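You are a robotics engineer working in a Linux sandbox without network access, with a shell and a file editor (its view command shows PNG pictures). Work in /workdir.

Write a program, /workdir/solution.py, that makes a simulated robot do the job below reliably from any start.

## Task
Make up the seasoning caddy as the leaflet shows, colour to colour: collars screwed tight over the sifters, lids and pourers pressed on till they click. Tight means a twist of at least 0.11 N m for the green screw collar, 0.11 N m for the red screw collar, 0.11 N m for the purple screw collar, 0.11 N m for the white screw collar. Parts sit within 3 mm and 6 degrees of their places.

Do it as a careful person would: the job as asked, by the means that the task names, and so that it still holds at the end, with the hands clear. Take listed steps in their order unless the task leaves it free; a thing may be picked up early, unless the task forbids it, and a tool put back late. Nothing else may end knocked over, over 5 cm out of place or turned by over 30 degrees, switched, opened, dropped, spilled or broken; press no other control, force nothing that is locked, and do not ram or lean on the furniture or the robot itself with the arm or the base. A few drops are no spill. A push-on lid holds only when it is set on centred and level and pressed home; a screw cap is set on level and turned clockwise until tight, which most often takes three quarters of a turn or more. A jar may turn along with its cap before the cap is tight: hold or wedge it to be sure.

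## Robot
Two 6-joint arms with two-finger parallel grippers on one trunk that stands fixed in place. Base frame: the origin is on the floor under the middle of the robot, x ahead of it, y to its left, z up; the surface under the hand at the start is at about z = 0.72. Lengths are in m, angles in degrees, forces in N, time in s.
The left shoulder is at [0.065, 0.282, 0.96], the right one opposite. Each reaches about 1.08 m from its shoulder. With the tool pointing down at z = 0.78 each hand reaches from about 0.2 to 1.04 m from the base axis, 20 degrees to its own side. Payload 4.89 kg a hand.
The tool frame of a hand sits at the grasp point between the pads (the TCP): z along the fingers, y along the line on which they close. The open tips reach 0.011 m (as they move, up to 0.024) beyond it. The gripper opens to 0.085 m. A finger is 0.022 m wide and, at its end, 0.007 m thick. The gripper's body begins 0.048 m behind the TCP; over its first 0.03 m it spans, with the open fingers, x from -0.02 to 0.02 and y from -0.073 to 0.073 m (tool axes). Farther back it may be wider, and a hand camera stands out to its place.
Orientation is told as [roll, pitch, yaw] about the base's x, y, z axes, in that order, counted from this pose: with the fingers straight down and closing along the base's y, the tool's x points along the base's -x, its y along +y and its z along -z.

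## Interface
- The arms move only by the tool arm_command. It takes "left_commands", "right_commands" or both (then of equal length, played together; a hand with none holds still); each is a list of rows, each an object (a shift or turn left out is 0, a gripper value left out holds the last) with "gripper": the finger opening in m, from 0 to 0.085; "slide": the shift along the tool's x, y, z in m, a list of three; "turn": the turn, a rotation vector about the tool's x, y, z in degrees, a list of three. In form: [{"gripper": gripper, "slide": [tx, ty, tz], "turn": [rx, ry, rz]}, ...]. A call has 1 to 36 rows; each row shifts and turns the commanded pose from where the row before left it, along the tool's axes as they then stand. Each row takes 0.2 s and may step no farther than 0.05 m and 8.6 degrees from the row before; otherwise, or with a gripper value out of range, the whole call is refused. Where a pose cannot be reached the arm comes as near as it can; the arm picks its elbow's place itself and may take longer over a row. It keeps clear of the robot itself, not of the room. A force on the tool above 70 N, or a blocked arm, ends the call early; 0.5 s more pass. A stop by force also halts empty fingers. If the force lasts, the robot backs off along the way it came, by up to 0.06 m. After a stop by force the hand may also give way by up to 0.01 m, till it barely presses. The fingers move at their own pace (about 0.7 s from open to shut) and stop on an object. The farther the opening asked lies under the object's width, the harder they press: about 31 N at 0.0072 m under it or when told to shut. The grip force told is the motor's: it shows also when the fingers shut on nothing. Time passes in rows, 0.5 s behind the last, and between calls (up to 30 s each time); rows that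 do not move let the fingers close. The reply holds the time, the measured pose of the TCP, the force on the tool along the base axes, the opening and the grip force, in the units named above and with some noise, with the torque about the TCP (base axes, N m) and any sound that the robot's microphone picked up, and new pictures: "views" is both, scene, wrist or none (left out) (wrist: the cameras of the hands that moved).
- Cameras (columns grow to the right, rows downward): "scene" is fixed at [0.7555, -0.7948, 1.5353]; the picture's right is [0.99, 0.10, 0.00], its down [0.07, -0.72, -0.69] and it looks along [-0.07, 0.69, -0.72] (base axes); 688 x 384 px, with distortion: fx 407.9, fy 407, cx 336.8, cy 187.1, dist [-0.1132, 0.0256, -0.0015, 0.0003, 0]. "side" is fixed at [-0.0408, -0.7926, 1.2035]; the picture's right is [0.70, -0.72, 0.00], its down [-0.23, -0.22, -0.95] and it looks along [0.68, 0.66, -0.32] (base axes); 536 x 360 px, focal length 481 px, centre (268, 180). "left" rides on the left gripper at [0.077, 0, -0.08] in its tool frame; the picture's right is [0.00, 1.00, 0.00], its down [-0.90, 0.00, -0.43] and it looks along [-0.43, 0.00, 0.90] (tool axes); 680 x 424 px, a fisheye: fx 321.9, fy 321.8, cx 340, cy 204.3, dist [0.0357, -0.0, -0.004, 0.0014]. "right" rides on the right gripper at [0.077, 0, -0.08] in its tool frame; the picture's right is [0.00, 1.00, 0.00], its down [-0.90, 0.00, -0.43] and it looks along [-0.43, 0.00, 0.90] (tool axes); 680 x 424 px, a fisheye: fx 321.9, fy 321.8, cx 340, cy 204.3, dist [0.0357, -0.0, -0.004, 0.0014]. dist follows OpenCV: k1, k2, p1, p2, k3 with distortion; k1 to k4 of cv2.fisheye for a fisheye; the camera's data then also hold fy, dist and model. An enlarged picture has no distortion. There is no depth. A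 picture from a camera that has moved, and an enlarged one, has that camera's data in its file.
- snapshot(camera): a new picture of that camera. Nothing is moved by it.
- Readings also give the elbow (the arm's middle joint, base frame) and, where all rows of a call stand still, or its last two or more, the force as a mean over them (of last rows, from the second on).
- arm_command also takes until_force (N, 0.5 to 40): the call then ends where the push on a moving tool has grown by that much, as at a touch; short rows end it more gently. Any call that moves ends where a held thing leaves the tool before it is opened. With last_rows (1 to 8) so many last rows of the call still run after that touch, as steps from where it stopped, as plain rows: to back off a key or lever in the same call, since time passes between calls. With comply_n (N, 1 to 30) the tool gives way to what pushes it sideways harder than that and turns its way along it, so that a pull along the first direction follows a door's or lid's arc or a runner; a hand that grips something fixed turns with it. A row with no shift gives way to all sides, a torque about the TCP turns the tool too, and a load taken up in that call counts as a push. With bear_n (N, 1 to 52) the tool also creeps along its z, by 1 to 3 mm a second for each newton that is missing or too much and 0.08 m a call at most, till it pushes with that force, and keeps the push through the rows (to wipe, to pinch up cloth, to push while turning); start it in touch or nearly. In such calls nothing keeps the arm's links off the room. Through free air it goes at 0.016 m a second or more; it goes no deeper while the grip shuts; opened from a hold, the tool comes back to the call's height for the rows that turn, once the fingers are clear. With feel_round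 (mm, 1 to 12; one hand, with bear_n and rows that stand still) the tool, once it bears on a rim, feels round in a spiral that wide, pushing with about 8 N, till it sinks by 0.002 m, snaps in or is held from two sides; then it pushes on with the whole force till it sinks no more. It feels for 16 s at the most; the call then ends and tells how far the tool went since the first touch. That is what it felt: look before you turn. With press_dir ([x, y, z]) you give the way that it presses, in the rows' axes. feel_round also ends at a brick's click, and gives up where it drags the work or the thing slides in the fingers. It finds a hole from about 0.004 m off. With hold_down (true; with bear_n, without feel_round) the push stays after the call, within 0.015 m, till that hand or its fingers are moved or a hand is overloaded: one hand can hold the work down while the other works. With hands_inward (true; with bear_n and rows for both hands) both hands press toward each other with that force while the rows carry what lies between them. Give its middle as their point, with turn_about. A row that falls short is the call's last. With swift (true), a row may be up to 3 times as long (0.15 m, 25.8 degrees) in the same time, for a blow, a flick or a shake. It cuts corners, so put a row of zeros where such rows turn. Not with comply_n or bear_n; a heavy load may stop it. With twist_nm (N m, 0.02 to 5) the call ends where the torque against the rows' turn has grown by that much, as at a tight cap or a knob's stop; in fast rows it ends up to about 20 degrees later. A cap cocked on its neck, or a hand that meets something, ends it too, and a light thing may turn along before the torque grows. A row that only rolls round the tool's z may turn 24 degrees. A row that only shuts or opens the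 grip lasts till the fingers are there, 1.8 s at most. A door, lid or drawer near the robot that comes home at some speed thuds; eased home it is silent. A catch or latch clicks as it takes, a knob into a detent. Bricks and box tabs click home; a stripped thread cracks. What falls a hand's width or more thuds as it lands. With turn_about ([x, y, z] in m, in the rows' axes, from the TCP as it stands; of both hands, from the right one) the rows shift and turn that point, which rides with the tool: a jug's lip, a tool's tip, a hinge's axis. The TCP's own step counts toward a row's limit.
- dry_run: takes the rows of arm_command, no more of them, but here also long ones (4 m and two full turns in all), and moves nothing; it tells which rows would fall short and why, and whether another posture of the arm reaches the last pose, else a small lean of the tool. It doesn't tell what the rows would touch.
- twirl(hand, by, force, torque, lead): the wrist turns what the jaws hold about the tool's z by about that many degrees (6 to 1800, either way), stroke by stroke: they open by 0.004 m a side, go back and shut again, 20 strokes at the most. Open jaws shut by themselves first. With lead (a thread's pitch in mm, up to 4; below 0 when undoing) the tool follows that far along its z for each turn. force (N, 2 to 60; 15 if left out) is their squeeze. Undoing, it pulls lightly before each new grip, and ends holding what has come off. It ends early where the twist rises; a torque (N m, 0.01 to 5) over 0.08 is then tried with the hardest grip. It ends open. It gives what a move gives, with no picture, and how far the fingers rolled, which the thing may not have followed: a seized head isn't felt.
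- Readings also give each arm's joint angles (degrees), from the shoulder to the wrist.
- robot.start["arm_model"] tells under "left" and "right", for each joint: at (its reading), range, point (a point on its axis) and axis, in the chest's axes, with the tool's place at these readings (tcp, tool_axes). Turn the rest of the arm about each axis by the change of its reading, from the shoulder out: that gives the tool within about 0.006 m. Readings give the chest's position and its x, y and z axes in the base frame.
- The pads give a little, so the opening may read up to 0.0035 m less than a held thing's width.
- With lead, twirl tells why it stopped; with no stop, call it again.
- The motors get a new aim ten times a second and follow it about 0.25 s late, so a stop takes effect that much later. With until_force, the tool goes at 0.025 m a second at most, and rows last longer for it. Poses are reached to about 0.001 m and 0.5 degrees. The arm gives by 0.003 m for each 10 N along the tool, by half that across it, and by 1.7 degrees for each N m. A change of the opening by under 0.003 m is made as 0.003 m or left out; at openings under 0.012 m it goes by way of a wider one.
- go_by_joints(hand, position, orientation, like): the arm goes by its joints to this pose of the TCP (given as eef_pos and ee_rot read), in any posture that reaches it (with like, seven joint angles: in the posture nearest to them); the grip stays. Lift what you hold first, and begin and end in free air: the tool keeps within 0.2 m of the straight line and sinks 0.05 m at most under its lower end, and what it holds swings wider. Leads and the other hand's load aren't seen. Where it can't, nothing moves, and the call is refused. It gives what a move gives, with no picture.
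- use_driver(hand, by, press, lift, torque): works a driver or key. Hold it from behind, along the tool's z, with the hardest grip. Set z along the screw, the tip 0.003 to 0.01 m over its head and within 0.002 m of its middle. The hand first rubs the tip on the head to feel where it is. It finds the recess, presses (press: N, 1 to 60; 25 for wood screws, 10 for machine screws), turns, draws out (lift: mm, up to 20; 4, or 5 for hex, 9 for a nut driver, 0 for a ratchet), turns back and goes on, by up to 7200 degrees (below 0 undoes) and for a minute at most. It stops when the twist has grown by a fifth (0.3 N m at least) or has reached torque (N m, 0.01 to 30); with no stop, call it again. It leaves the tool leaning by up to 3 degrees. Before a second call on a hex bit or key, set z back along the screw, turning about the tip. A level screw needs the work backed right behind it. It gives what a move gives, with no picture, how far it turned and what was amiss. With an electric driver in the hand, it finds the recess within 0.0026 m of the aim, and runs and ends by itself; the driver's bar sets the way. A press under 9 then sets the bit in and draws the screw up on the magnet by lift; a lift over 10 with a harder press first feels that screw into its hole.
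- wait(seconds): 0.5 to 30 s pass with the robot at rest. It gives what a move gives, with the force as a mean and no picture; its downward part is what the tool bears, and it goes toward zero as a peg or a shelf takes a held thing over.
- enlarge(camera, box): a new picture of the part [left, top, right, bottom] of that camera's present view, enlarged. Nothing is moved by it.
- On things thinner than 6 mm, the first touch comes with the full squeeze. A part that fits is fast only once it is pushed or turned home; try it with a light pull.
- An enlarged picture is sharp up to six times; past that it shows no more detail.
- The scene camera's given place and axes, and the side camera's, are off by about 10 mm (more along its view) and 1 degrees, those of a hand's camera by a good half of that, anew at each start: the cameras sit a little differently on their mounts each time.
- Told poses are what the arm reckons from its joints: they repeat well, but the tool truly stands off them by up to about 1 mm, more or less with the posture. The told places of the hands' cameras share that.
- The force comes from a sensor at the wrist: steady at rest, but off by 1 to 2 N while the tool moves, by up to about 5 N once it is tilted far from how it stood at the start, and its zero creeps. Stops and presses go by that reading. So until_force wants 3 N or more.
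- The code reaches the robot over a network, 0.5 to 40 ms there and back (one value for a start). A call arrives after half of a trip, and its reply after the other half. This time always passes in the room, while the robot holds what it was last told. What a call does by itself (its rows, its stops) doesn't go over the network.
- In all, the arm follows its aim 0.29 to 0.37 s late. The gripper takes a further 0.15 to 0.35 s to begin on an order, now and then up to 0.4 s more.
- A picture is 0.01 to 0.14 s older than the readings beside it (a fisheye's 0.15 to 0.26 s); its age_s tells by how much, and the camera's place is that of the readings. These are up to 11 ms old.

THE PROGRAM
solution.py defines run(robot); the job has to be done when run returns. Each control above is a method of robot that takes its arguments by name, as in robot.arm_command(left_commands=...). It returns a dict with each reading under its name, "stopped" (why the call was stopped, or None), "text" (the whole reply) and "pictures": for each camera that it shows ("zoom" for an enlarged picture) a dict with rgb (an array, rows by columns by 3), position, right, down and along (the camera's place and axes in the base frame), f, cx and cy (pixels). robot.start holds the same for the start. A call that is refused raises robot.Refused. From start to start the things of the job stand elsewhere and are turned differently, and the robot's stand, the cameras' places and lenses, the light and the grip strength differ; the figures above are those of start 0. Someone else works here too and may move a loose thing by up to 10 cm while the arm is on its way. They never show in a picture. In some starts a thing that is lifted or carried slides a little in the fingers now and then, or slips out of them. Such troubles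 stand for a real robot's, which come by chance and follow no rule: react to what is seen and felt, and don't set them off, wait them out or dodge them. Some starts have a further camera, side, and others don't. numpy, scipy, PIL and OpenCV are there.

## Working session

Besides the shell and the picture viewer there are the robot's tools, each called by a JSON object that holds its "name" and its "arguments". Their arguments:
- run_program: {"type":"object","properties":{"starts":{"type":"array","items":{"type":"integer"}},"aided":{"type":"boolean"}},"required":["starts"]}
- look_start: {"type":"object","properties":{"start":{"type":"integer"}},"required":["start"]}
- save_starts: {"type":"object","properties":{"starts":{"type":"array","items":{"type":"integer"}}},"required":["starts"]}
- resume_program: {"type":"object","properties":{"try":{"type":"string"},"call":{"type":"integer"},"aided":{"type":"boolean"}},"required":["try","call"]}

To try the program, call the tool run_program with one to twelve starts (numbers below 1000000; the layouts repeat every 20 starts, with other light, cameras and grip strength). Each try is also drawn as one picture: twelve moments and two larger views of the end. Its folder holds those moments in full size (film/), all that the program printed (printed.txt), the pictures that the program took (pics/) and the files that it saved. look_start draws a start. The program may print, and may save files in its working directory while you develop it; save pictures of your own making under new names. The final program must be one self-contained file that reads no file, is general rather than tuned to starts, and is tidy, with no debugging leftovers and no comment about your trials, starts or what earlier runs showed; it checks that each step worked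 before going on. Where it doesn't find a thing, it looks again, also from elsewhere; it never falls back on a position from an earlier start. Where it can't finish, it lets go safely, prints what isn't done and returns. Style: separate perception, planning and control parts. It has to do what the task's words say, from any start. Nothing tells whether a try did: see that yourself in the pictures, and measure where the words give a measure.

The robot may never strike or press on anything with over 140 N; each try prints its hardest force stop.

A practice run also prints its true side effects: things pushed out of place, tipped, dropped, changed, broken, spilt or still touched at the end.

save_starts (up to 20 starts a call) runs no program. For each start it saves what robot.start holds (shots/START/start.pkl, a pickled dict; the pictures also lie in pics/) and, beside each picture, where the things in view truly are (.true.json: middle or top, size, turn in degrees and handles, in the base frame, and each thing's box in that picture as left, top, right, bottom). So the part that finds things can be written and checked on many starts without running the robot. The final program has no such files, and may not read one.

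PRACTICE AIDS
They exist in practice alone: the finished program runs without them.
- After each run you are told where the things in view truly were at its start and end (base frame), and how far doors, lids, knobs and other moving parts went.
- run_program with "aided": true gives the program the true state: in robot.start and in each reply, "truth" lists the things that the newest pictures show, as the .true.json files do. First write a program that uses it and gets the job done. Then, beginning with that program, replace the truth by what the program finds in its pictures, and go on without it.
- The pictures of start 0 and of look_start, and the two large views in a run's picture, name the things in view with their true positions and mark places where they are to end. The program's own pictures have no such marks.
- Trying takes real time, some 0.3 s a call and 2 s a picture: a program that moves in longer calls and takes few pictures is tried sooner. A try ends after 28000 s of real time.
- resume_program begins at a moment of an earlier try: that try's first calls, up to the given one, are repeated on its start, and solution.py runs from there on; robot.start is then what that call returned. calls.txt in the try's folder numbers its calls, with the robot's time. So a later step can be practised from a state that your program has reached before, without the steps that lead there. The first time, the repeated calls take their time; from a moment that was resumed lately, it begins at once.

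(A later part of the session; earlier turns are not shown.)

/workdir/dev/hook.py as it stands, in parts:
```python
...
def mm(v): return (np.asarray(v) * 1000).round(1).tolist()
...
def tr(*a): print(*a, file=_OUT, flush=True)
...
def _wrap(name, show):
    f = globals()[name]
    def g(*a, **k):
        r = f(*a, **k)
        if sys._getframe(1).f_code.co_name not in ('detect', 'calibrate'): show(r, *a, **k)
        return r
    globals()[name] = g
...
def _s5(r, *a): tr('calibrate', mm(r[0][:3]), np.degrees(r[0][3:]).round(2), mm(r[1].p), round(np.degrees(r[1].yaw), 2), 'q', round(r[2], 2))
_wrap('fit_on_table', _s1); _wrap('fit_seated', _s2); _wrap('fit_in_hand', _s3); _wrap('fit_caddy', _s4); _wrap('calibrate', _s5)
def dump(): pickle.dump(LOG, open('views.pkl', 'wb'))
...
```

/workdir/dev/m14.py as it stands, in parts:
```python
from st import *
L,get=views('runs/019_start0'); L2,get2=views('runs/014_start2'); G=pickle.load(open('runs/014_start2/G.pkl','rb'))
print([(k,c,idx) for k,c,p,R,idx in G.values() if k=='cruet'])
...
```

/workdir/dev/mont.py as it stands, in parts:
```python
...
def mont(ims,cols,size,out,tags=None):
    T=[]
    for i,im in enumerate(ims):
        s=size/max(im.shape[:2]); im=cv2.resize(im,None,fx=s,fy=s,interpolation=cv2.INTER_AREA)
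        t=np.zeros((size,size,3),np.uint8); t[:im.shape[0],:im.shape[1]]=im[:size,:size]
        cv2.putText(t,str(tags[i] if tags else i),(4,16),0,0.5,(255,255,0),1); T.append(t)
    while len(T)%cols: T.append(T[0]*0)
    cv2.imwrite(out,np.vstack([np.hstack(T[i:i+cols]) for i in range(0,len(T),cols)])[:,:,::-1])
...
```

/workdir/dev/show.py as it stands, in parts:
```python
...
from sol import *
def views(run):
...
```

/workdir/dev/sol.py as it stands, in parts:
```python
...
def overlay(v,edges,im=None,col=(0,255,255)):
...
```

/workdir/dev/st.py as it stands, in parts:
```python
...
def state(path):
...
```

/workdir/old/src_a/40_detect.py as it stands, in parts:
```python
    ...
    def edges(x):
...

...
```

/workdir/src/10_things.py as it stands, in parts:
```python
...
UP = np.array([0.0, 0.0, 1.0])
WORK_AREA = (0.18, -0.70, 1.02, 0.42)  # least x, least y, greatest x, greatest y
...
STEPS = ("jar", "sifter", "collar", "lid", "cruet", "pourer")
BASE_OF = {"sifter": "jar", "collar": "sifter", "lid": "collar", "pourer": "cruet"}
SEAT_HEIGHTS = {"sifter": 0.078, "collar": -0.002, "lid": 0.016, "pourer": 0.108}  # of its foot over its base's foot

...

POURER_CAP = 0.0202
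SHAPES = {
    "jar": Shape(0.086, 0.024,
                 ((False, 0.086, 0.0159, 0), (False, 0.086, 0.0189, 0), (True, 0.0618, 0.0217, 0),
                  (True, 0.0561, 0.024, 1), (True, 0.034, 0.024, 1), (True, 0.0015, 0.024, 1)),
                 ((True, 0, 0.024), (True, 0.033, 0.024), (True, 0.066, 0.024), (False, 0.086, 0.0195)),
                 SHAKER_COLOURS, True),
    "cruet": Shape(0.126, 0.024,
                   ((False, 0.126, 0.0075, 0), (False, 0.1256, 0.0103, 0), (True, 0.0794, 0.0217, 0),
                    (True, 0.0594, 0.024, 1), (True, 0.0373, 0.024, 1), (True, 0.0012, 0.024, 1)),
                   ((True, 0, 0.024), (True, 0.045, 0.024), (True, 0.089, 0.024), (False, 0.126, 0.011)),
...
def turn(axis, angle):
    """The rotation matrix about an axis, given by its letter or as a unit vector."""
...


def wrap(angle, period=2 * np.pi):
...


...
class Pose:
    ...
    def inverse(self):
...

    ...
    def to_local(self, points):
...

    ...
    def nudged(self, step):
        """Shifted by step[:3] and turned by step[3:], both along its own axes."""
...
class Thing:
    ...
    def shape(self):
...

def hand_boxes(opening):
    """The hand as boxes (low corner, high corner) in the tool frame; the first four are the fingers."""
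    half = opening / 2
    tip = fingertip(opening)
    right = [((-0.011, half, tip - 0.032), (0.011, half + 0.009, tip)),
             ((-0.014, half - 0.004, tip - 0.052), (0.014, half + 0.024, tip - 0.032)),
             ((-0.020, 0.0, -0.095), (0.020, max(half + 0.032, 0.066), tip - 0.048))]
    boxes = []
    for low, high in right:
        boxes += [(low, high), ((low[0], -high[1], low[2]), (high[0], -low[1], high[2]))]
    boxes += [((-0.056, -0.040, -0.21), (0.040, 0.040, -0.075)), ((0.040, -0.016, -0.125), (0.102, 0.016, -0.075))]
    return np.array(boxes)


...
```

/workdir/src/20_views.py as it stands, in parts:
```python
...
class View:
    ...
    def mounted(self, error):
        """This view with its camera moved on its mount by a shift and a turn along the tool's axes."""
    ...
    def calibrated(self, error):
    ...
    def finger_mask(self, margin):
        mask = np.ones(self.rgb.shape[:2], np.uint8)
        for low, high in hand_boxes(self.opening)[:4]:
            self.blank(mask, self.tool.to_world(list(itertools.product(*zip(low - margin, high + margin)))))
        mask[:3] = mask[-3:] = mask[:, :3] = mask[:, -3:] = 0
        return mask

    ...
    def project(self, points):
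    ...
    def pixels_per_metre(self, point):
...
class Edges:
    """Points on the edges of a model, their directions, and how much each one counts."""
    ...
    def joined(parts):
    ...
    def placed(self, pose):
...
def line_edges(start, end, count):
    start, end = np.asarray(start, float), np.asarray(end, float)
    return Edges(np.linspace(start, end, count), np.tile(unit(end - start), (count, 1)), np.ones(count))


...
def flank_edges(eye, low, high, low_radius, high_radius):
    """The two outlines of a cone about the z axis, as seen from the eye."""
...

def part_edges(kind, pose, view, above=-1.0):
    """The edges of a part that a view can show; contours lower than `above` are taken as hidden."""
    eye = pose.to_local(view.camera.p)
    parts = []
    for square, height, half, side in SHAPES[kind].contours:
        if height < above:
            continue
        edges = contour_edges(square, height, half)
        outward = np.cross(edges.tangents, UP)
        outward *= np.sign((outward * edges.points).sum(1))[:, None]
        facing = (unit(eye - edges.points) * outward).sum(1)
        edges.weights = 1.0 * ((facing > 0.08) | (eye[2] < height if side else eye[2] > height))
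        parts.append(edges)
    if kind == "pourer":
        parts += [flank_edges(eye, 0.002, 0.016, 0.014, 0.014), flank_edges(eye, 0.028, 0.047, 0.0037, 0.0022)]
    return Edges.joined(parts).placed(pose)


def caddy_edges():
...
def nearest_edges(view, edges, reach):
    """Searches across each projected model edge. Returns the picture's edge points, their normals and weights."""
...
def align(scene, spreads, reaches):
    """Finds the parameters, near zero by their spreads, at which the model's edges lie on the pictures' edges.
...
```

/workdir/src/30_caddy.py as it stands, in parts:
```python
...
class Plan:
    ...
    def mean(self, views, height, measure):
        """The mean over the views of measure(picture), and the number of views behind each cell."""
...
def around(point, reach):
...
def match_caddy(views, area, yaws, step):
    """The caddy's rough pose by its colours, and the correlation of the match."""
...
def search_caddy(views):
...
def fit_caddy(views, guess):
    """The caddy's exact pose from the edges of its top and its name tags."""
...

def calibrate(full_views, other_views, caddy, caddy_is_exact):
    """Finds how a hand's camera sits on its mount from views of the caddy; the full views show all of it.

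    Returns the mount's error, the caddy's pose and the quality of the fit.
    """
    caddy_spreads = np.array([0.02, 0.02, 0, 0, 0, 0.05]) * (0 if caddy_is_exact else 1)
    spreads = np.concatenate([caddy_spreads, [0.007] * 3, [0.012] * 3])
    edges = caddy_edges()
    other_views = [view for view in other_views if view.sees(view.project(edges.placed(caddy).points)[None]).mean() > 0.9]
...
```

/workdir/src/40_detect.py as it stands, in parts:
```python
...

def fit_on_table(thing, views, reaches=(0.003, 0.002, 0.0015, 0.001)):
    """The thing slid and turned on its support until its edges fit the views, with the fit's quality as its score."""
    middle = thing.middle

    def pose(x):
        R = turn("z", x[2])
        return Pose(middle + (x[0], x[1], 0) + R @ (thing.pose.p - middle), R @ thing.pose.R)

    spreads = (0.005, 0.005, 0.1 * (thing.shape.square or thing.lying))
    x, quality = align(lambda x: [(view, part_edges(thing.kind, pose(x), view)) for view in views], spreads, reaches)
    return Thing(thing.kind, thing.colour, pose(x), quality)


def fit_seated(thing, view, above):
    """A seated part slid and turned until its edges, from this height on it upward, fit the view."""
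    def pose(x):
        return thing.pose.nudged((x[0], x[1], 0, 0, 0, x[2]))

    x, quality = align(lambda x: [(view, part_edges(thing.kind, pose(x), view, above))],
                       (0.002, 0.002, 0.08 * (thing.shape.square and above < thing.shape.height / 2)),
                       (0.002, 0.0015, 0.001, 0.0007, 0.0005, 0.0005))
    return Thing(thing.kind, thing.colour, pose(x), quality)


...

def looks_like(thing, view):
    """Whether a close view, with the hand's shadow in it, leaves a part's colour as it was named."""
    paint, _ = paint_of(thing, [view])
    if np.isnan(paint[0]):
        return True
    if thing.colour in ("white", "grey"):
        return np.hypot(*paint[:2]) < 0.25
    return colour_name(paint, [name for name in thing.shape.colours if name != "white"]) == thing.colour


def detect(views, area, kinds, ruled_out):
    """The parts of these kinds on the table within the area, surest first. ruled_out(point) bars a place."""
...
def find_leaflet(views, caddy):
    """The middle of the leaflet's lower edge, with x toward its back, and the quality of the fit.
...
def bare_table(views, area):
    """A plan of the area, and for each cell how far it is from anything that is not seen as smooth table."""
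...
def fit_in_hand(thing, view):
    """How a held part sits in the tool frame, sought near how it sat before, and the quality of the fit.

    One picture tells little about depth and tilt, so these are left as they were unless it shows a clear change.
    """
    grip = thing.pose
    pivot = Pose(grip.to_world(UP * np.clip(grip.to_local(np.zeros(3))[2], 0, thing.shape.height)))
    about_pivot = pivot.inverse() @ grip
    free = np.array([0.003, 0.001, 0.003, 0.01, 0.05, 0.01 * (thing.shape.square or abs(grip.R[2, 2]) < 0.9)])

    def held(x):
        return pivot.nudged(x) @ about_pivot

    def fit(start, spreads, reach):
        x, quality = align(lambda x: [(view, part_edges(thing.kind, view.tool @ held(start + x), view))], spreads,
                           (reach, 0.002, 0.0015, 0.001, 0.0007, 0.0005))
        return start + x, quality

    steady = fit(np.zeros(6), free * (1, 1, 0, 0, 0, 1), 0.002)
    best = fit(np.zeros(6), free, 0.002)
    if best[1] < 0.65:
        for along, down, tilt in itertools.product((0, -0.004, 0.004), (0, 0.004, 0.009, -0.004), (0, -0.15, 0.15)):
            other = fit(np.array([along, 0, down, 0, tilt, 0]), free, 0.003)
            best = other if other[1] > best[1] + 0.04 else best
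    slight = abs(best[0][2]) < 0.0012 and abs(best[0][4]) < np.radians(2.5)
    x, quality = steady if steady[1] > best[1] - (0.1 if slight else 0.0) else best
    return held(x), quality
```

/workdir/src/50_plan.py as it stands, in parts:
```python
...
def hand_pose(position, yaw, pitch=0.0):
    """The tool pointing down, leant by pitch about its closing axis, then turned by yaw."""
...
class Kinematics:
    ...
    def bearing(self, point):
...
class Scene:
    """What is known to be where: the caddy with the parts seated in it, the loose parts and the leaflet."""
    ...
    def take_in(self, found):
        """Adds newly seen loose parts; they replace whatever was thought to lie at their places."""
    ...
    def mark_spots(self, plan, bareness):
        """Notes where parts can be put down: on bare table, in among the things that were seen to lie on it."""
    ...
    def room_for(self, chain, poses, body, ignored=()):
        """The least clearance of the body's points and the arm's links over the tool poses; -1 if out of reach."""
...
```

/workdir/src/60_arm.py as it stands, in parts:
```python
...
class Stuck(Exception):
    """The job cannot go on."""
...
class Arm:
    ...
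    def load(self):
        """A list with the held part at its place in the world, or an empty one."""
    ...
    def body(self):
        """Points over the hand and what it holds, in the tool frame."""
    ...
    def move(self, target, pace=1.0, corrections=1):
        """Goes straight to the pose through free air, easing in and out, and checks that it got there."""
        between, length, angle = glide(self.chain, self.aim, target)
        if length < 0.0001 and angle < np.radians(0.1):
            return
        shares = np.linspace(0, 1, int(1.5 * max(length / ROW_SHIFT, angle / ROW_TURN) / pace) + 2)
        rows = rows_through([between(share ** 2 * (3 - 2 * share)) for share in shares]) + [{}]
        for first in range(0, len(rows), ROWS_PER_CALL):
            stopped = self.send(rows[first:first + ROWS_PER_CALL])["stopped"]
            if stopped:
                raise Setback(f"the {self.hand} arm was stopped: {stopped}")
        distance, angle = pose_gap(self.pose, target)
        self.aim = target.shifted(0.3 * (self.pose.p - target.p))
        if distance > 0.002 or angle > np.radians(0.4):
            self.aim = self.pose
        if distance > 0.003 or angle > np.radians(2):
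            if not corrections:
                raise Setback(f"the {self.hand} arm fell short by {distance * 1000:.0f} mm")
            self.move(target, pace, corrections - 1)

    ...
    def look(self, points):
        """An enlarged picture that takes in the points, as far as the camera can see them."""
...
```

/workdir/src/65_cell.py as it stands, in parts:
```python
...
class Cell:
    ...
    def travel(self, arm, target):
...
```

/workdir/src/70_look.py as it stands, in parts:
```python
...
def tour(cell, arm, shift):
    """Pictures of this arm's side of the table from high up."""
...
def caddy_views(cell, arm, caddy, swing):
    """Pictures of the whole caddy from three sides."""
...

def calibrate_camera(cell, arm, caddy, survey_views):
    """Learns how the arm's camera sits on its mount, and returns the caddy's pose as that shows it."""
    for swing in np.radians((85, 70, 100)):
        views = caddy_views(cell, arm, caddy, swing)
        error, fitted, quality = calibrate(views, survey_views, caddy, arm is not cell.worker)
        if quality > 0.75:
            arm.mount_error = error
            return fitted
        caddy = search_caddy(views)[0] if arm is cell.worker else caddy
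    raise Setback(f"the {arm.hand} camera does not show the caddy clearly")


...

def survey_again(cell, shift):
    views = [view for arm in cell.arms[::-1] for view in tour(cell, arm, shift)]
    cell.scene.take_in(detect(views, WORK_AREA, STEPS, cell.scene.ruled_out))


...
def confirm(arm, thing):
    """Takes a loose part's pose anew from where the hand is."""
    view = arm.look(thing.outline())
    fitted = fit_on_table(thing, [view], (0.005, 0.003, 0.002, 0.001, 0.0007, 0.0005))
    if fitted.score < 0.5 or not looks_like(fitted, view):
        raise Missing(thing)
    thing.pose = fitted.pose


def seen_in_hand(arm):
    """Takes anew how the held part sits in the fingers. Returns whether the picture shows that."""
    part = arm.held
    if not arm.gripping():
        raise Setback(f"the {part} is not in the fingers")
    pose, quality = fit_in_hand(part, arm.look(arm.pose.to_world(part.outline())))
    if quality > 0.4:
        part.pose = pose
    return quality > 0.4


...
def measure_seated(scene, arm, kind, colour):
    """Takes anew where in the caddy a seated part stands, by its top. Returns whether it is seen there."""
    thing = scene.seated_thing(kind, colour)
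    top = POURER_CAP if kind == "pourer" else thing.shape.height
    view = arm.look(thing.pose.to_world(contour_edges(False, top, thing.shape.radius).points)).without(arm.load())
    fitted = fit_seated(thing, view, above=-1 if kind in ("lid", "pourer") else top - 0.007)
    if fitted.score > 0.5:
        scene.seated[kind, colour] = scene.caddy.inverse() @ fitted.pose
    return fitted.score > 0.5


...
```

View /workdir/v/a.png

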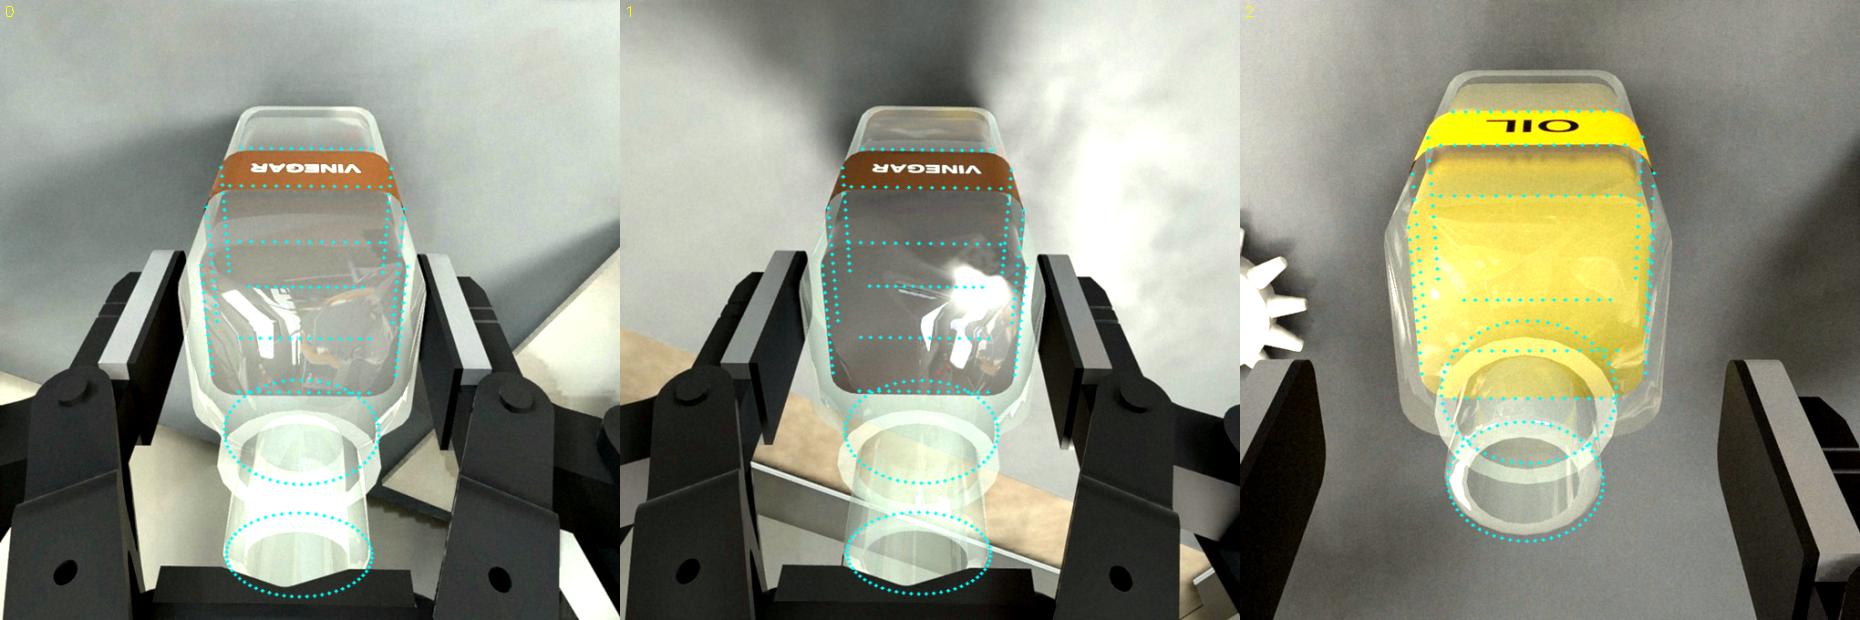

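```bash
cd /workdir; python3 - <<'E'
def sub(p,a,b,n=1):
    s=open(p).read(); assert s.count(a)>=1,(p,a); open(p,'w').write(s.replace(a,b))
def cut(p,a,b,new):
    s=open(p).read(); i=s.index(a); j=s.index(b,i) if b else len(s); open(p,'w').write(s[:i]+new+s[j:])
sub('src/20_views.py','''        for low, high in hand_boxes(self.opening)[:4]:''','''        for low, high in [*hand_boxes(self.opening)[:4], PALM]:''')
sub('src/10_things.py','''

def hand_boxes(''','''PALM = np.array([(-0.02, -0.04, -0.06), (0.02, 0.04, -0.048)])


def hand_boxes(''')
sub('src/20_views.py','''def part_edges(''','''def label_flanks(eye, low, high):
    """The left and right outlines of a label that runs round a square bottle, as seen from the eye."""
    inset = SHAPES["jar"].radius + 0.0002 - GLASS_CORNER
    lines = []
    for corner in itertools.product((-inset, inset), (-inset, inset), (0,)):
        both = flank_edges(eye - corner, low, high, GLASS_CORNER, GLASS_CORNER).placed(Pose(np.array(corner)))
        lines += [(both.points[0], both.points[13]), (both.points[14], both.points[27])]
    bearings = [wrap(np.arctan2(*(foot - eye)[1::-1]) - np.arctan2(-eye[1], -eye[0])) for foot, _ in lines]
    return Edges.joined([line_edges(*lines[pick(bearings)], 14) for pick in (np.argmin, np.argmax)])


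def part_edges(''')
sub('src/20_views.py','''    if kind == "pourer":
        parts +=''','''    if kind in LABELS and above < LABELS[kind][0]:
        parts.append(label_flanks(eye, *LABELS[kind]))
        parts[-1].weights *= np.hypot(*eye[:2]) > 0.05
    if kind == "pourer":
        parts +=''')
sub('src/10_things.py','''POURER_CAP = 0.0202
''','''POURER_CAP = 0.0202
GLASS_CORNER = 0.007
LABELS = {"jar": (0.035, 0.055), "cruet": (0.038, 0.058)}
''')
sub('src/20_views.py','''    return Edges(np.linspace(start, end, count), np.tile''','''    return Edges(np.linspace(start, end, count), np.tile''')
E
cat > dev/m15.py <<'E'
from st import *
import dataclasses, sol, show, st
L,get=views('runs/019_start0'); L2,get2=views('runs/014_start2'); G=pickle.load(open('runs/014_start2/G.pkl','rb'))
inst=[(Pose(p,R),[get2(i) for i in idx]) for k,c,p,R,idx in G.values() if k=='cruet']
inst+=[(Pose(*L[183]['fit'][0][1:]),[get(i) for i in (183,184,198,199)]),(Pose(*L[214]['fit'][0][1:]),[get(i) for i in (214,215,219,220)])]
C=np.array([(0,126,7.5,0),(0,125.6,10.3,0),(0,110.5,13.5,0),(0,110.5,10.5,0),(1,79.4,21.7,0),(1,59.4,24,1),(1,37.3,24,1),(1,1.2,24,1)]); n=len(C)
def scene(x):
    con=tuple((bool(c[0]),(c[1]/1000+x[2*j]),c[2]/1000+x[2*j+1],int(c[3])) for j,c in enumerate(C))
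    SHAPES['cruet']=dataclasses.replace(SHAPES['cruet'],contours=con); sol.GLASS_CORNER=.007+x[2*n]
    out=[]
    for m,(P,V) in enumerate(inst):
        y=x[2*n+1+3*m:]; Q=P.nudged((y[0],y[1],0,0,0,y[2])); out+=[(v,part_edges('cruet',Q,v)) for v in V]
    return out
sp=[]
for c in C: sp+=[0.002,0.001*(not(c[0] and c[3]==1))]
x,q=align(scene,sp+[.002]+[0.002,0.002,0.02]*len(inst),(0.0015,0.001,0.001,0.0007,0.0007))
S=scene(x); print(round(q,2),[(round(float(c[1]*1000),2),round(float(c[2]*1000),2)) for c in SHAPES['cruet'].contours],sol.GLASS_CORNER)
for grp in (S[:6],S[6:12],S[12::2],S[13::2]):
    A=[]
    for v,e in grp:
        sc=v.pixels_per_metre(e.points.mean(0)); f,a,w,c=nearest_edges(v,e,max(2,0.0005*sc)); g=((f-v.project(e.points))*a).sum(1)/sc*1000
        w=w*(abs(g)<.25); A.append([[u[i*56:(i+1)*56].sum() for i in range(n+1)] for u in (w,c)])
    A=np.sum(A,0); print((A[0]/A[1]).round(2),A[1]//len(grp))
mont([overlay(*S[j]) for j in (1,7,13,17)],4,450,'v/a.png')
E
PYTHONPATH=$PYTHONPATH:dev python3 dev/m15.py
```

```text
0.66 [(125.87, 7.44), (125.26, 10.13), (111.77, 13.49), (111.75, 10.48), (79.65, 21.64), (59.68, 24.0), (37.61, 24.0), (1.11, 24.0)] 0.0076009998045825245
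[0.59 0.62 0.61 0.61 0.62 0.9  0.8  0.91 0.68] [37. 37. 53. 56. 56. 14. 14. 14. 28.]
[0.77 0.53 0.71 0.72 0.81 0.95 0.94 0.92 0.75] [37. 37. 53. 56. 56. 14. 14. 14. 28.]
[0.58 0.41 0.56 0.56 0.51 0.53 0.3  0.25 0.29] [56. 56. 56. 56. 56. 14. 14. 14. 28.]
[ nan  nan 0.13 0.17 0.2  0.02 0.26 0.71 0.5 ] [ 0.  0. 41. 46. 52. 14. 14. 14. 28.]/workdir/dev/m15.py:23: RuntimeWarning: invalid value encountered in divide
  A=np.sum(A,0); print((A[0]/A[1]).round(2),A[1]//len(grp))
```

View /workdir/v/a.png

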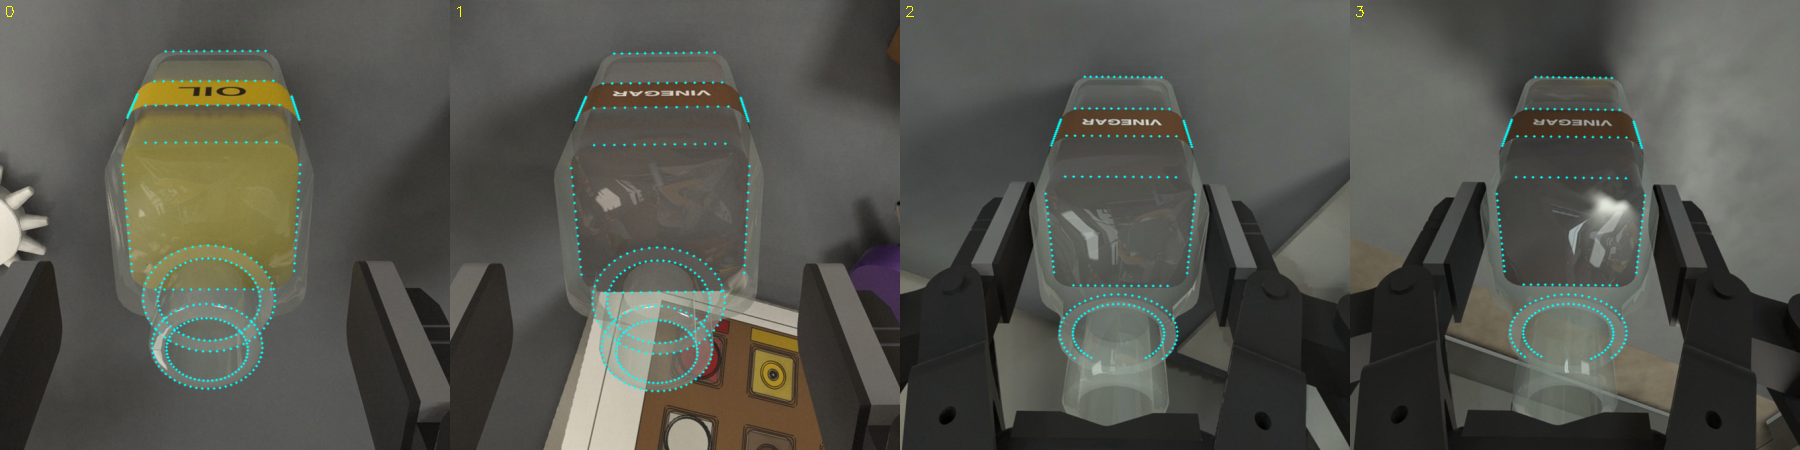

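```bash
cd /workdir; cat > dev/bias.py <<'E'
from st import *
import collections
for run in sys.argv[1:]:
    L,get=views(run); D=collections.defaultdict(list)
    for a,b in zip(L,L[1:]):
        if a['tag']==b['tag']=='confirm' and a['hand']==b['hand']:
            d=(b['fit'][0][1]-a['fit'][0][1])@b['tool'][1]
            if np.linalg.norm(d)<.003: D[a['hand'],a['fit'][0][0]].append(d[:2]*1000)
        if a['tag']=='confirm' and b['tag']=='seen_in_hand':
            T=Pose(*b['tool']); D[a['hand'],'y in hand'].append([0,T.to_local(b['fit'][0][1])[1]*1000])
    print(run,{k:np.median(v,0).round(1).tolist() for k,v in D.items()})
E
PYTHONPATH=$PYTHONPATH:dev python3 dev/bias.py runs/019_start0; grep -E "pic .* top" runs/019_start0/trace.txt | cut -c1-100 | awk 'NR>4' | head -40
```

```text
runs/019_start0 {('right', 'jar'): [-0.9, -0.3], ('right', 'y in hand'): [0.0, -1.1], ('left', 'sifter'): [-0.4, -0.0], ('left', 'y in hand'): [0.0, 0.3], ('right', 'sifter'): [-0.4, -0.1], ('right', 'collar'): [-0.5, -0.3], ('left', 'lid'): [-0.3, 0.2], ('right', 'lid'): [-0.1, -0.1], ('right', 'cruet'): [-0.8, -0.3]}
 pic 62 top white jar [656.0, -181.6, 730.0] d [-0.5, 0.6] 0.0 q 0.86
 pic 64 top sifter [656.5, -181.3, 808.0] d [-0.1, -0.0] 0.0 q 0.94
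 pic 70 top purple jar [657.3, -18.2, 730.0] d [0.4, -0.1] 0.0 q 0.95
 pic 72 top sifter [656.7, -18.2, 808.0] d [-0.6, 0.1] 0.0 q 0.95
 pic 78 top red jar [574.8, -182.0, 730.0] d [-0.2, 1.1] 0.0 q 0.96
 pic 80 top sifter [574.7, -181.6, 808.0] d [-0.4, 0.2] 0.0 q 0.92
 pic 90 top green jar [574.0, -18.8, 730.0] d [-0.7, 0.5] 0.0 q 0.96
 pic 92 top sifter [573.7, -18.8, 808.0] d [-1.0, -0.0] 0.0 q 0.97
 pic 98 top sifter [656.2, -181.3, 808.0] d [-0.1, -0.0] 0.0 q 0.86
 pic 100 top white collar [657.0, -183.1, 806.0] d [0.8, -1.8] 0.0 q 0.86
 pic 101 top white jar [657.0, -182.9, 730.0] d [1.2, -1.4] -3.0 q 0.92
 pic 102 top white jar [656.4, -180.6, 730.0] d [0.6, 1.0] -0.5 q 0.85
 pic 108 top sifter [656.6, -18.3, 808.0] d [-0.3, 0.6] 0.0 q 0.93
 pic 110 top purple collar [657.4, -19.2, 806.0] d [0.8, -0.9] 0.0 q 0.78
 pic 111 top purple jar [657.1, -19.0, 730.0] d [-0.4, -0.2] -4.6 q 0.8
 pic 112 top purple jar [657.4, -19.6, 730.0] d [-0.0, -0.7] -0.4 q 0.94
 pic 118 top sifter [574.4, -181.6, 808.0] d [-0.2, -0.0] 0.0 q 0.94
 pic 120 top red collar [573.7, -182.2, 806.0] d [-0.7, -0.6] 0.0 q 0.85
 pic 121 top red jar [574.3, -181.1, 730.0] d [-0.4, 0.9] 3.4 q 0.36
 pic 127 top sifter [574.0, -18.4, 808.0] d [0.2, -0.2] 0.0 q 0.96
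 pic 129 top green collar [574.3, -18.4, 806.0] d [0.3, -0.0] 0.0 q 0.27
 pic 131 top green collar [575.6, -16.5, 806.0] d [0.9, 0.9] 0.0 q 0.96
 pic 132 top green jar [575.6, -16.9, 730.0] d [0.6, 0.4] -2.5 q 0.61
 pic 142 top white collar [655.2, -183.9, 806.0] d [-0.3, 0.1] 0.0 q 0.85
 pic 144 top white lid [655.7, -183.7, 822.0] d [-0.0, 0.4] 0.0 q 0.71
 pic 150 top purple collar [658.8, -19.7, 806.0] d [0.1, 0.1] 0.0 q 0.71
 pic 152 top purple lid [659.1, -19.7, 822.0] d [0.4, -0.1] 0.0 q 0.68
 pic 170 top red collar [573.1, -180.7, 806.0] d [0.7, 0.4] 0.0 q 0.9
 pic 172 top red lid [573.6, -180.7, 822.0] d [0.1, 0.1] 0.0 q 0.89
 pic 178 top green collar [576.6, -17.6, 806.0] d [1.1, -0.1] 0.0 q 0.71
 pic 180 top green lid [576.8, -18.5, 822.0] d [0.7, 0.1] 0.0 q 0.25
 pic 182 top green lid [575.9, -16.3, 822.0] d [-0.4, 1.3] 0.0 q 0.93
```

```bash
cd /workdir; python3 - <<'E'
def sub(p,a,b,n=1):
    s=open(p).read(); assert s.count(a)>=1,(p,a); open(p,'w').write(s.replace(a,b))
def cut(p,a,b,new):
    s=open(p).read(); i=s.index(a); j=s.index(b,i) if b else len(s); open(p,'w').write(s[:i]+new+s[j:])
sub('src/10_things.py','''((False, 0.126, 0.0075, 0), (False, 0.1256, 0.0103, 0), (True, 0.0794, 0.0217, 0),
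                    (True, 0.0594, 0.024, 1), (True, 0.0373, 0.024, 1), (True, 0.0012, 0.024, 1)),''','''((False, 0.126, 0.0075, 0), (False, 0.1254, 0.0102, 0), (False, 0.1118, 0.0135, 0),
                    (True, 0.0795, 0.0217, 0), (True, 0.0596, 0.024, 1), (True, 0.0375, 0.024, 1), (True, 0.0012, 0.024, 1)),''')
sub('src/10_things.py','GLASS_CORNER = 0.007\n','GLASS_CORNER = 0.0075\n')
sub('src/10_things.py','"pourer": 0.108}','"pourer": 0.112}')
open('src/20_views.py','a').write('''def best_alignment(scene, spreads, reaches, starts):
    """Like align, but where the fit is not good it begins again from these other parameters and keeps the best."""
    best = align(scene, spreads, reaches)
    for start in starts:
        if best[1] > 0.8:
            break
        x, quality = align(lambda x: scene(start + x), spreads, reaches)
        if quality > best[1] + 0.04:
            best = (start + x, quality)
    return best


def ring_of_starts(distance):
    return [distance * turn("z", angle)[:, 0] for angle in np.radians(np.arange(0, 360, 45))]


''')
cut('src/40_detect.py','''    x, quality = align(lambda x: [(view, part_edges(thing.kind, pose(x), view, above))],''','''    return Thing(thing.kind, thing.colour, pose(x), quality)


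def paint_points''','''    spreads = (0.002, 0.002, 0.08 * (thing.shape.square and above < thing.shape.height / 2))
    x, quality = best_alignment(lambda x: [(view, part_edges(thing.kind, pose(x), view, above))], spreads,
                                (0.002, 0.0015, 0.001, 0.0007, 0.0005, 0.0005), ring_of_starts(0.0025))
''')
sub('src/40_detect.py','def fit_on_table(thing, views, reaches=(0.003, 0.002, 0.0015, 0.001)):','def fit_on_table(thing, views, reaches=(0.003, 0.002, 0.0015, 0.001), starts=()):')
sub('src/40_detect.py','''    x, quality = align(lambda x: [(view, part_edges(thing.kind, pose(x), view)) for view in views], spreads, reaches)
''','''    x, quality = best_alignment(lambda x: [(view, part_edges(thing.kind, pose(x), view)) for view in views],
                                spreads, reaches, starts)
''')
cut('src/40_detect.py','''    def fit(start, spreads, reach):''','''    slight =''','''    def scene(x):
        return [(view, part_edges(thing.kind, view.tool @ held(x), view))]

    reaches = (0.002, 0.0015, 0.001, 0.0007, 0.0005)
    steady = align(scene, free * (1, 1, 0, 0, 0, 1), reaches)
    slides = itertools.product((0, -0.003, 0.003), (0, 0.003, 0.007, -0.003), (0, -0.15, 0.15))
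    starts = [np.array([along, 0, down, 0, tilt, 0]) for along, down, tilt in slides] if steady[1] < 0.7 else []
    best = best_alignment(scene, free, reaches, starts)
''')
sub('src/70_look.py','''(0.005, 0.003, 0.002, 0.001, 0.0007, 0.0005))
    if fitted.score < 0.5 or''','''(0.003, 0.002, 0.0015, 0.001, 0.0007, 0.0005), ring_of_starts(0.004))
    if fitted.score < least_fit(thing) or''')
sub('src/70_look.py','''    if quality > 0.4:
        part.pose = pose
    return quality > 0.4''','''    if quality > least_fit(part):
        part.pose = pose
    return quality > least_fit(part)''')
sub('src/70_look.py','''    if fitted.score > 0.5:
        scene.seated[kind, colour] = scene.caddy.inverse() @ fitted.pose
    return fitted.score > 0.5''','''    if fitted.score > least_fit(thing):
        scene.seated[kind, colour] = scene.caddy.inverse() @ fitted.pose
    return fitted.score > least_fit(thing)''')
sub('src/40_detect.py','''def looks_like(''','''def least_fit(thing):
    """The quality of a fit from which on a close view bears a part out; glass shows fewer of its edges."""
    return 0.35 if thing.shape.square else 0.45


def looks_like(''')
cut('src/30_caddy.py','def calibrate(',None,'''def mount_spreads(caddy_is_exact):
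    """How far the caddy's pose and a camera's mount may be off, as parameters of mounted_scene."""
    return np.concatenate([np.array([0.02, 0.02, 0, 0, 0, 0.05]) * (not caddy_is_exact), [0.007] * 3, [0.012] * 3])


def mounted_scene(views, caddy, x):
    placed = caddy_edges().placed(caddy.nudged(x[:6]))
    return [(view.mounted(x[6:]), placed) for view in views]


def rough_mount(views, caddy, caddy_is_exact):
    """Roughly how a hand's camera sits on its mount, and the caddy's pose, from views that each show all of it."""
    spreads = mount_spreads(caddy_is_exact)
    seen = []
    for view in views:
        rough, _ = match_caddy([view], around(caddy.p, 0.19), caddy.yaw + np.radians(np.arange(-3, 4)), 0.002)
        seen.append(view.project(caddy_edges().placed(fit_caddy([view], rough)[0]).points[::16]))

    def misfit(scaled):
        pairs = mounted_scene(views, caddy, scaled * spreads)
        gaps = [view.project(placed.points[::16]) - pixels for (view, placed), pixels in zip(pairs, seen)]
        return np.concatenate([np.ravel(gaps) / 4, scaled])

    x = least_squares(misfit, np.zeros(len(spreads)), loss="soft_l1").x * spreads
    return x[6:], caddy.nudged(x[:6])


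def exact_mount(views, error, caddy, caddy_is_exact):
    """Refines a mount's error and the caddy's pose by the caddy's edges. Also returns the quality of the fit."""
    start = np.concatenate([np.zeros(6), error])
    x, quality = align(lambda x: mounted_scene(views, caddy, start + x), mount_spreads(caddy_is_exact),
                       (0.004, 0.003, 0.002, 0.0015, 0.001, 0.001))
    return error + x[6:], caddy.nudged(x[:6]), quality


''')
cut('src/70_look.py','def calibrate_camera(','def survey_again','''def calibrate_from_afar(cell, arm, caddy):
    """Learns how the arm's camera sits on its mount. Returns the views used and the caddy's pose as they show it."""
    caddy_is_exact = arm is not cell.worker
    for swing in np.radians((85, 70, 100)):
        views = caddy_views(cell, arm, caddy, swing)
        error, fitted, quality = exact_mount(views, *rough_mount(views, caddy, caddy_is_exact), caddy_is_exact)
        if quality > 0.65:
            arm.mount_error = error
            return views, fitted
        caddy = caddy if caddy_is_exact else search_caddy(views)[0]
    raise Stuck(f"the {arm.hand} camera does not show the caddy clearly")


def calibrate_from_near(cell, far_views):
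    """Refines the mount of the worker's camera with views of the empty caddy from as near as it will see the parts."""
    arm, scene = cell.worker, cell.scene
    views = []
    for yaw in arm.chain.bearing(scene.caddy.p) + np.radians((150, 75, 0, -75, -150)):
        spot = hand_pose(scene.caddy.p + UP * 0.1, yaw)
        if scene.room_for(arm.chain, [spot], arm.body()) > 0.015:
            cell.travel(arm, spot)
            views.append(arm.look(caddy_edges().placed(scene.caddy).points))
    error, caddy, quality = exact_mount(far_views + views, arm.mount_error, scene.caddy, False)
    if quality > 0.65:
        arm.mount_error, scene.caddy = error, caddy


def first_survey(cell):
    """Finds the caddy, calibrates both cameras on it, and finds the leaflet and the parts."""
    views = [view for arm in cell.arms[::-1] for view in tour(cell, arm, (0, 0))]
    caddy, _ = search_caddy(views)
    cell.arms.sort(key=lambda arm: np.linalg.norm(arm.chain.base - caddy.p))
    far_views, caddy = calibrate_from_afar(cell, cell.worker, caddy)
    calibrate_from_afar(cell, cell.arms[1], caddy)
    errors = {arm.hand: arm.mount_error for arm in cell.arms}
    views = [view.calibrated(errors[view.hand]) for view in views]
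    leaflet, quality = find_leaflet(views, caddy)
    if quality < 0.3:
        raise Stuck("the leaflet, which the arms have to keep clear of, is not to be seen")
    cell.scene = Scene(caddy, leaflet)
    cell.scene.take_in(detect(views, WORK_AREA, STEPS, cell.scene.ruled_out))
    cell.scene.mark_spots(*bare_table(views, WORK_AREA))
    calibrate_from_near(cell, far_views)


''')
sub('src/80_seat.py','np.radians(2.5)','np.radians(2)')
sub('dev/hook.py',"_wrap('calibrate', _s5)","_wrap('exact_mount', _s5); _wrap('find_leaflet', lambda r, *a: tr('leaflet', mm(r[0].p), round(np.degrees(r[0].yaw), 1), 'q', round(r[1], 2)))")
sub('dev/hook.py',"('detect', 'calibrate')","('detect', 'rough_mount')")
E
cat > dev/tr.sh <<'E'
#!/bin/bash
# tr.sh RUN... : short digest of runs
for r in "$@"; do echo "== $r $(tail -1 $r/calls.txt | cut -d' ' -f1-2)"; grep -E "^calibrate|^leaflet" $r/trace.txt | awk '{printf "%s ", $NF}'; grep -m1 -oP "^  loose \d+" $r/trace.txt; grep -E "^# .* (recover|survey_again|find_caddy|take_off)" $r/trace.txt | cut -c1-140
echo "relays $(grep -c '^# .* put_down' $r/trace.txt) snaps $(grep -c 'heard: snap' $r/trace.txt) proud $(grep '^  proud' $r/trace.txt | awk '{printf "%s ", $2}') other sounds: $(grep -oP "heard: [^']*" $r/trace.txt | grep -v 'heard: snap$' | sort | uniq -c | tr '\n' ';')"; done
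E
chmod +x dev/tr.sh; ./build.sh dev/hook.py
```

```text
(no output)
```

{"name": "run_program", "arguments": {"starts": [0], "aided": true}}

```text
start 0: the program ran to its end; ended at 1876 s after 1235 calls; force stops 0; side effects: none; picture: runs/020_start0/film.png
truly, at the start (base frame, m): oak caddy middle [0.615, -0.1, 0.739], turned -90.0 degrees; oregano jar middle [0.474, -0.22, 0.763], turned 74.0 degrees; steel sifter middle [0.673, 0.199, 0.725], turned -31.0 degrees; chilli jar middle [0.753, -0.336, 0.763], turned -19.0 degrees; steel sifter middle [0.442, -0.01, 0.725], turned -55.0 degrees; garlic jar middle [0.773, -0.208, 0.763], turned -98.0 degrees; steel sifter middle [0.853, 0.234, 0.725], turned 13.0 degrees; parmesan jar middle [0.769, -0.082, 0.763], turned -13.0 degrees; steel sifter middle [0.7, 0.275, 0.725], turned -127.0 degrees; oil cruet middle [0.651, -0.412, 0.783], turned 179.0 degrees; vinegar cruet middle [0.879, -0.443, 0.783], turned -153.0 degrees; green screw collar middle [0.686, 0.127, 0.731], turned 156.0 degrees; green shaker lid middle [0.481, 0.203, 0.725], turned -156.0 degrees; red screw collar middle [0.512, 0.094, 0.731], turned 78.0 degrees; red shaker lid middle [0.863, 0.153, 0.725], turned 10.0 degrees; purple screw collar middle [0.597, 0.083, 0.731], turned 55.0 degrees
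truly, at the end (base frame, m): oak caddy middle [0.615, -0.1, 0.739], turned -90.0 degrees; oregano jar middle [0.574, -0.017, 0.773], turned 90.0 degrees; steel sifter middle [0.654, -0.182, 0.813], turned -61.0 degrees; chilli jar middle [0.573, -0.182, 0.773], turned 0.0 degrees; steel sifter middle [0.573, -0.182, 0.813], turned -70.0 degrees; garlic jar middle [0.656, -0.018, 0.773], turned -90.0 degrees; steel sifter middle [0.575, -0.017, 0.813], turned -13.0 degrees; parmesan jar middle [0.655, -0.182, 0.773], turned 0.0 degrees; steel sifter middle [0.657, -0.018, 0.813], turned -163.0 degrees; oil cruet middle [0.574, -0.099, 0.793], turned 180.0 degrees; vinegar cruet middle [0.657, -0.1, 0.793], turned -90.0 degrees; green screw collar middle [0.574, -0.017, 0.817], turned 105.0 degrees; green shaker lid middle [0.574, -0.017, 0.827], turned -172.0 degrees; red screw collar middle [0.573, -0.182, 0.817], turned -2.0 degrees; red shaker lid middle [0.573, -0.182, 0.827], turned -110.0 degrees; purple screw collar middle [0.656, -0.018, 0.817], turned 141.0 degrees
Trying again: no clear way for the right arm.
Trying again: no clear way for the right arm.
Trying again: no clear way for the right arm.
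Trying again: no clear way for the right arm.
Trying again: no clear way for the right arm.
Trying again: no clear way for the right arm.
Trying again: no clear way for the right arm.
Trying again: no clear way for the right arm.
Giving up: no clear way for the right arm.
Not done: pourer (brown), pourer (yellow).
```

```bash
cd /workdir; dev/tr.sh runs/020_start0; grep ^calib runs/020_start0/trace.txt; PYTHONPATH=$PYTHONPATH:dev python3 dev/bias.py runs/020_start0;  sed -n '/fill cruet brown/,$p' runs/020_start0/trace.txt | grep -v "^  loose" | cut -c1-190 | head -70
```

```text
== runs/020_start0 1235 1876.4
0.93 0.76 0.7 0.93   loose 19
# 1288.3 survey_again (0.03, 0.08)
# 1361.8 recover no clear way for the right arm
# 1361.8 survey_again (0.03, 0.08)
# 1433.8 recover no clear way for the right arm
# 1433.8 survey_again (0.03, 0.08)
# 1504.7 recover no clear way for the right arm
# 1504.7 survey_again (0.03, 0.08)
# 1576.6 recover no clear way for the right arm
# 1576.6 survey_again (0.03, 0.08)
# 1649.7 recover no clear way for the right arm
# 1649.7 survey_again (0.03, 0.08)
# 1721.7 recover no clear way for the right arm
# 1721.7 survey_again (0.03, 0.08)
# 1797.0 recover no clear way for the right arm
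# 1797.0 survey_again (0.03, 0.08)
relays 4 snaps 4 proud -0.6 -0.1 -0.3 -0.5  other sounds: 
calibrate [6.2, 2.1, -4.4] [ 0.43 -0.22 -0.72] [615.1, -100.1, 720.0] -89.92 q 0.93
calibrate [1.4, 4.8, -6.6] [-0.57  0.28  0.34] [615.1, -100.1, 720.0] -89.92 q 0.76
calibrate [6.1, 2.8, -4.3] [ 0.56 -0.21 -0.78] [615.2, -100.2, 720.0] -89.86 q 0.93
runs/020_start0 {('right', 'jar'): [-0.0, 0.1], ('right', 'y in hand'): [0.0, 0.2], ('right', 'sifter'): [-0.3, 0.1], ('left', 'sifter'): [-0.3, -0.2], ('left', 'y in hand'): [0.0, 0.1], ('right', 'collar'): [-0.1, -0.0], ('left', 'lid'): [0.1, 0.0], ('right', 'lid'): [-0.1, -0.1], ('right', 'cruet'): [-0.3, 0.3]}
# 1211.9 fill cruet brown
# 1211.9 take right brown cruet ([880.0, -442.9, 803.5], 27, 'lean', 0)
 pic 174 table brown cruet [879.8, -443.0, 720.0] d [-0.2, -0.1] 0.1 q 0.8
 pic 175 table brown cruet [880.0, -442.5, 720.0] d [0.2, 0.5] -0.0 q 0.88
 pic 176 hand brown cruet [0.6, 0.2, 83.3] d [0.1, 0.2, -0.0] [-0.0, -0.0, -0.2] q 0.86 w 0.048
 pic 177 caddy [614.7, -99.8] d [-0.7, 0.2] -0.1 q 0.98
 pic 178 hand brown cruet [0.6, 0.3, 83.3] d [-0.0, 0.0, 0.0] [-0.0, 0.0, 0.1] q 0.81 w 0.048
 pic 179 hand brown cruet [0.6, 0.2, 83.3] d [0.0, -0.0, 0.0] [-0.0, -0.0, 0.0] q 0.86 w 0.048
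    1247.3 arm_command {'until_force': 6} [656.6, -98.9, 813.4] F [0.1, 0.1, -2.4] T [-0.07, 0.04, 0.05] w 0.048 ['stopped in row 20 (right hand): UF']
 pic 180 top brown cruet [656.6, -99.3, 730.0] d [0.1, -0.2] 0.0 q 0.81
# 1250.8 fill cruet yellow
# 1250.8 take right yellow cruet ([651.7, -412.5, 803.5], -1, 'lean', 0)
 pic 181 table yellow cruet [651.7, -412.4, 720.0] d [0.0, 0.2] 0.6 q 0.76
 pic 182 table yellow cruet [652.0, -412.1, 720.0] d [0.2, 0.3] -0.2 q 0.93
 pic 183 hand yellow cruet [0.3, 0.2, 82.8] d [0.0, 0.2, 0.0] [-0.0, 0.0, -0.2] q 0.91 w 0.048
 pic 184 caddy [615.1, -99.5] d [0.3, 0.4] 0.1 q 0.92
 pic 185 hand yellow cruet [0.3, 0.2, 82.8] d [0.0, 0.0, -0.0] [0.0, -0.0, 0.1] q 0.82 w 0.048
 pic 186 hand yellow cruet [0.4, 0.2, 82.8] d [0.0, -0.0, 0.0] [-0.0, -0.0, -0.1] q 0.84 w 0.048
    1284.7 arm_command {'until_force': 6} [574.3, -99.2, 812.9] F [0.1, 0.3, -3.2] T [-0.06, 0.07, 0.05] w 0.048 ['stopped in row 19 (right hand): UF']
 pic 187 top yellow cruet [574.1, -98.9, 730.0] d [-0.1, 0.1] 0.0 q 0.83
STATE s_cruet 1288.3
# 1288.3 fill pourer brown
# 1288.3 survey_again (0.03, 0.08)
# 1361.8 recover no clear way for the right arm
# 1361.8 survey_again (0.03, 0.08)
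# 1433.8 recover no clear way for the right arm
# 1433.8 survey_again (0.03, 0.08)
# 1504.7 recover no clear way for the right arm
# 1504.7 survey_again (0.03, 0.08)
# 1576.6 recover no clear way for the right arm
# 1576.6 survey_again (0.03, 0.08)
# 1649.7 recover no clear way for the right arm
# 1649.7 survey_again (0.03, 0.08)
# 1721.7 recover no clear way for the right arm
# 1721.7 survey_again (0.03, 0.08)
# 1797.0 recover no clear way for the right arm
# 1797.0 survey_again (0.03, 0.08)
# 1869.0 withdraw
```

```bash
cd /workdir
ls -ld --time-style=full-iso runs/005_start? runs/01[4-9]* runs/020* | awk '{print $7,$9}' | cut -c1-8,19-; ls -l --time-style=full-iso runs/019_start0/ | awk '{print $7,$9}' | cut -c1-8,19-; ls -l --time-style=full-iso runs/020_start0/ | awk '{print $7,$9}' | cut -c1-8,19-; ls -l --time-style=full-iso runs/020_start0/pics | awk 'NR%60==2{print $7,$9}' | cut -c1-8,19-; du -sh runs/020_start0; df -h /workdir | tail -1; cut -d' ' -f4 runs/020_start0/calls.txt | sort | uniq -c
```

```text
14:13:33 runs/005_start0
14:13:35 runs/005_start1
14:13:36 runs/005_start2
14:13:38 runs/005_start3
14:13:40 runs/005_start4
14:13:42 runs/005_start5
14:13:44 runs/005_start6
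14:13:45 runs/005_start7
14:13:47 runs/005_start8
14:13:49 runs/005_start9
15:19:04 runs/014_start2
15:25:02 runs/015_start2
15:28:23 runs/016_start0
15:31:33 runs/017_start0
15:38:11 runs/018_start0
16:18:04 runs/019_start0
17:10:21 runs/020_start0
 
00:00:00 calls.txt
16:18:04 film
00:00:00 film.png
16:16:51 pics
16:17:00 printed.txt
16:04:59 s_collar.pkl
15:49:14 s_jar.pkl
16:11:27 s_lid.pkl
15:54:21 s_sifter.pkl
15:45:14 s_survey.pkl
15:42:43 solution.py
16:16:51 trace.txt
16:17:00 views.pkl
 
00:00:00 calls.txt
17:10:21 film
00:00:00 film.png
17:08:55 pics
17:09:04 printed.txt
16:48:41 s_collar.pkl
16:58:07 s_cruet.pkl
16:30:00 s_jar.pkl
16:56:05 s_lid.pkl
16:35:29 s_sifter.pkl
16:26:29 s_survey.pkl
16:23:42 solution.py
17:08:55 trace.txt
17:09:04 views.pkl
00:00:00 000_left.json
00:00:00 097_zoom.json
00:00:00 1112_zoom.json
00:00:00 1231_zoom.json
00:00:00 187_zoom.json
00:00:00 316_zoom.json
00:00:00 454_zoom.json
00:00:00 601_zoom.json
00:00:00 735_zoom.json
00:00:00 856_zoom.json
00:00:00 984_zoom.json
190M	runs/020_start0
/dev/vda        252G  2.5G   79G   3% /
    887 arm_command
     44 dry_run
    300 enlarge
      4 twirl
```

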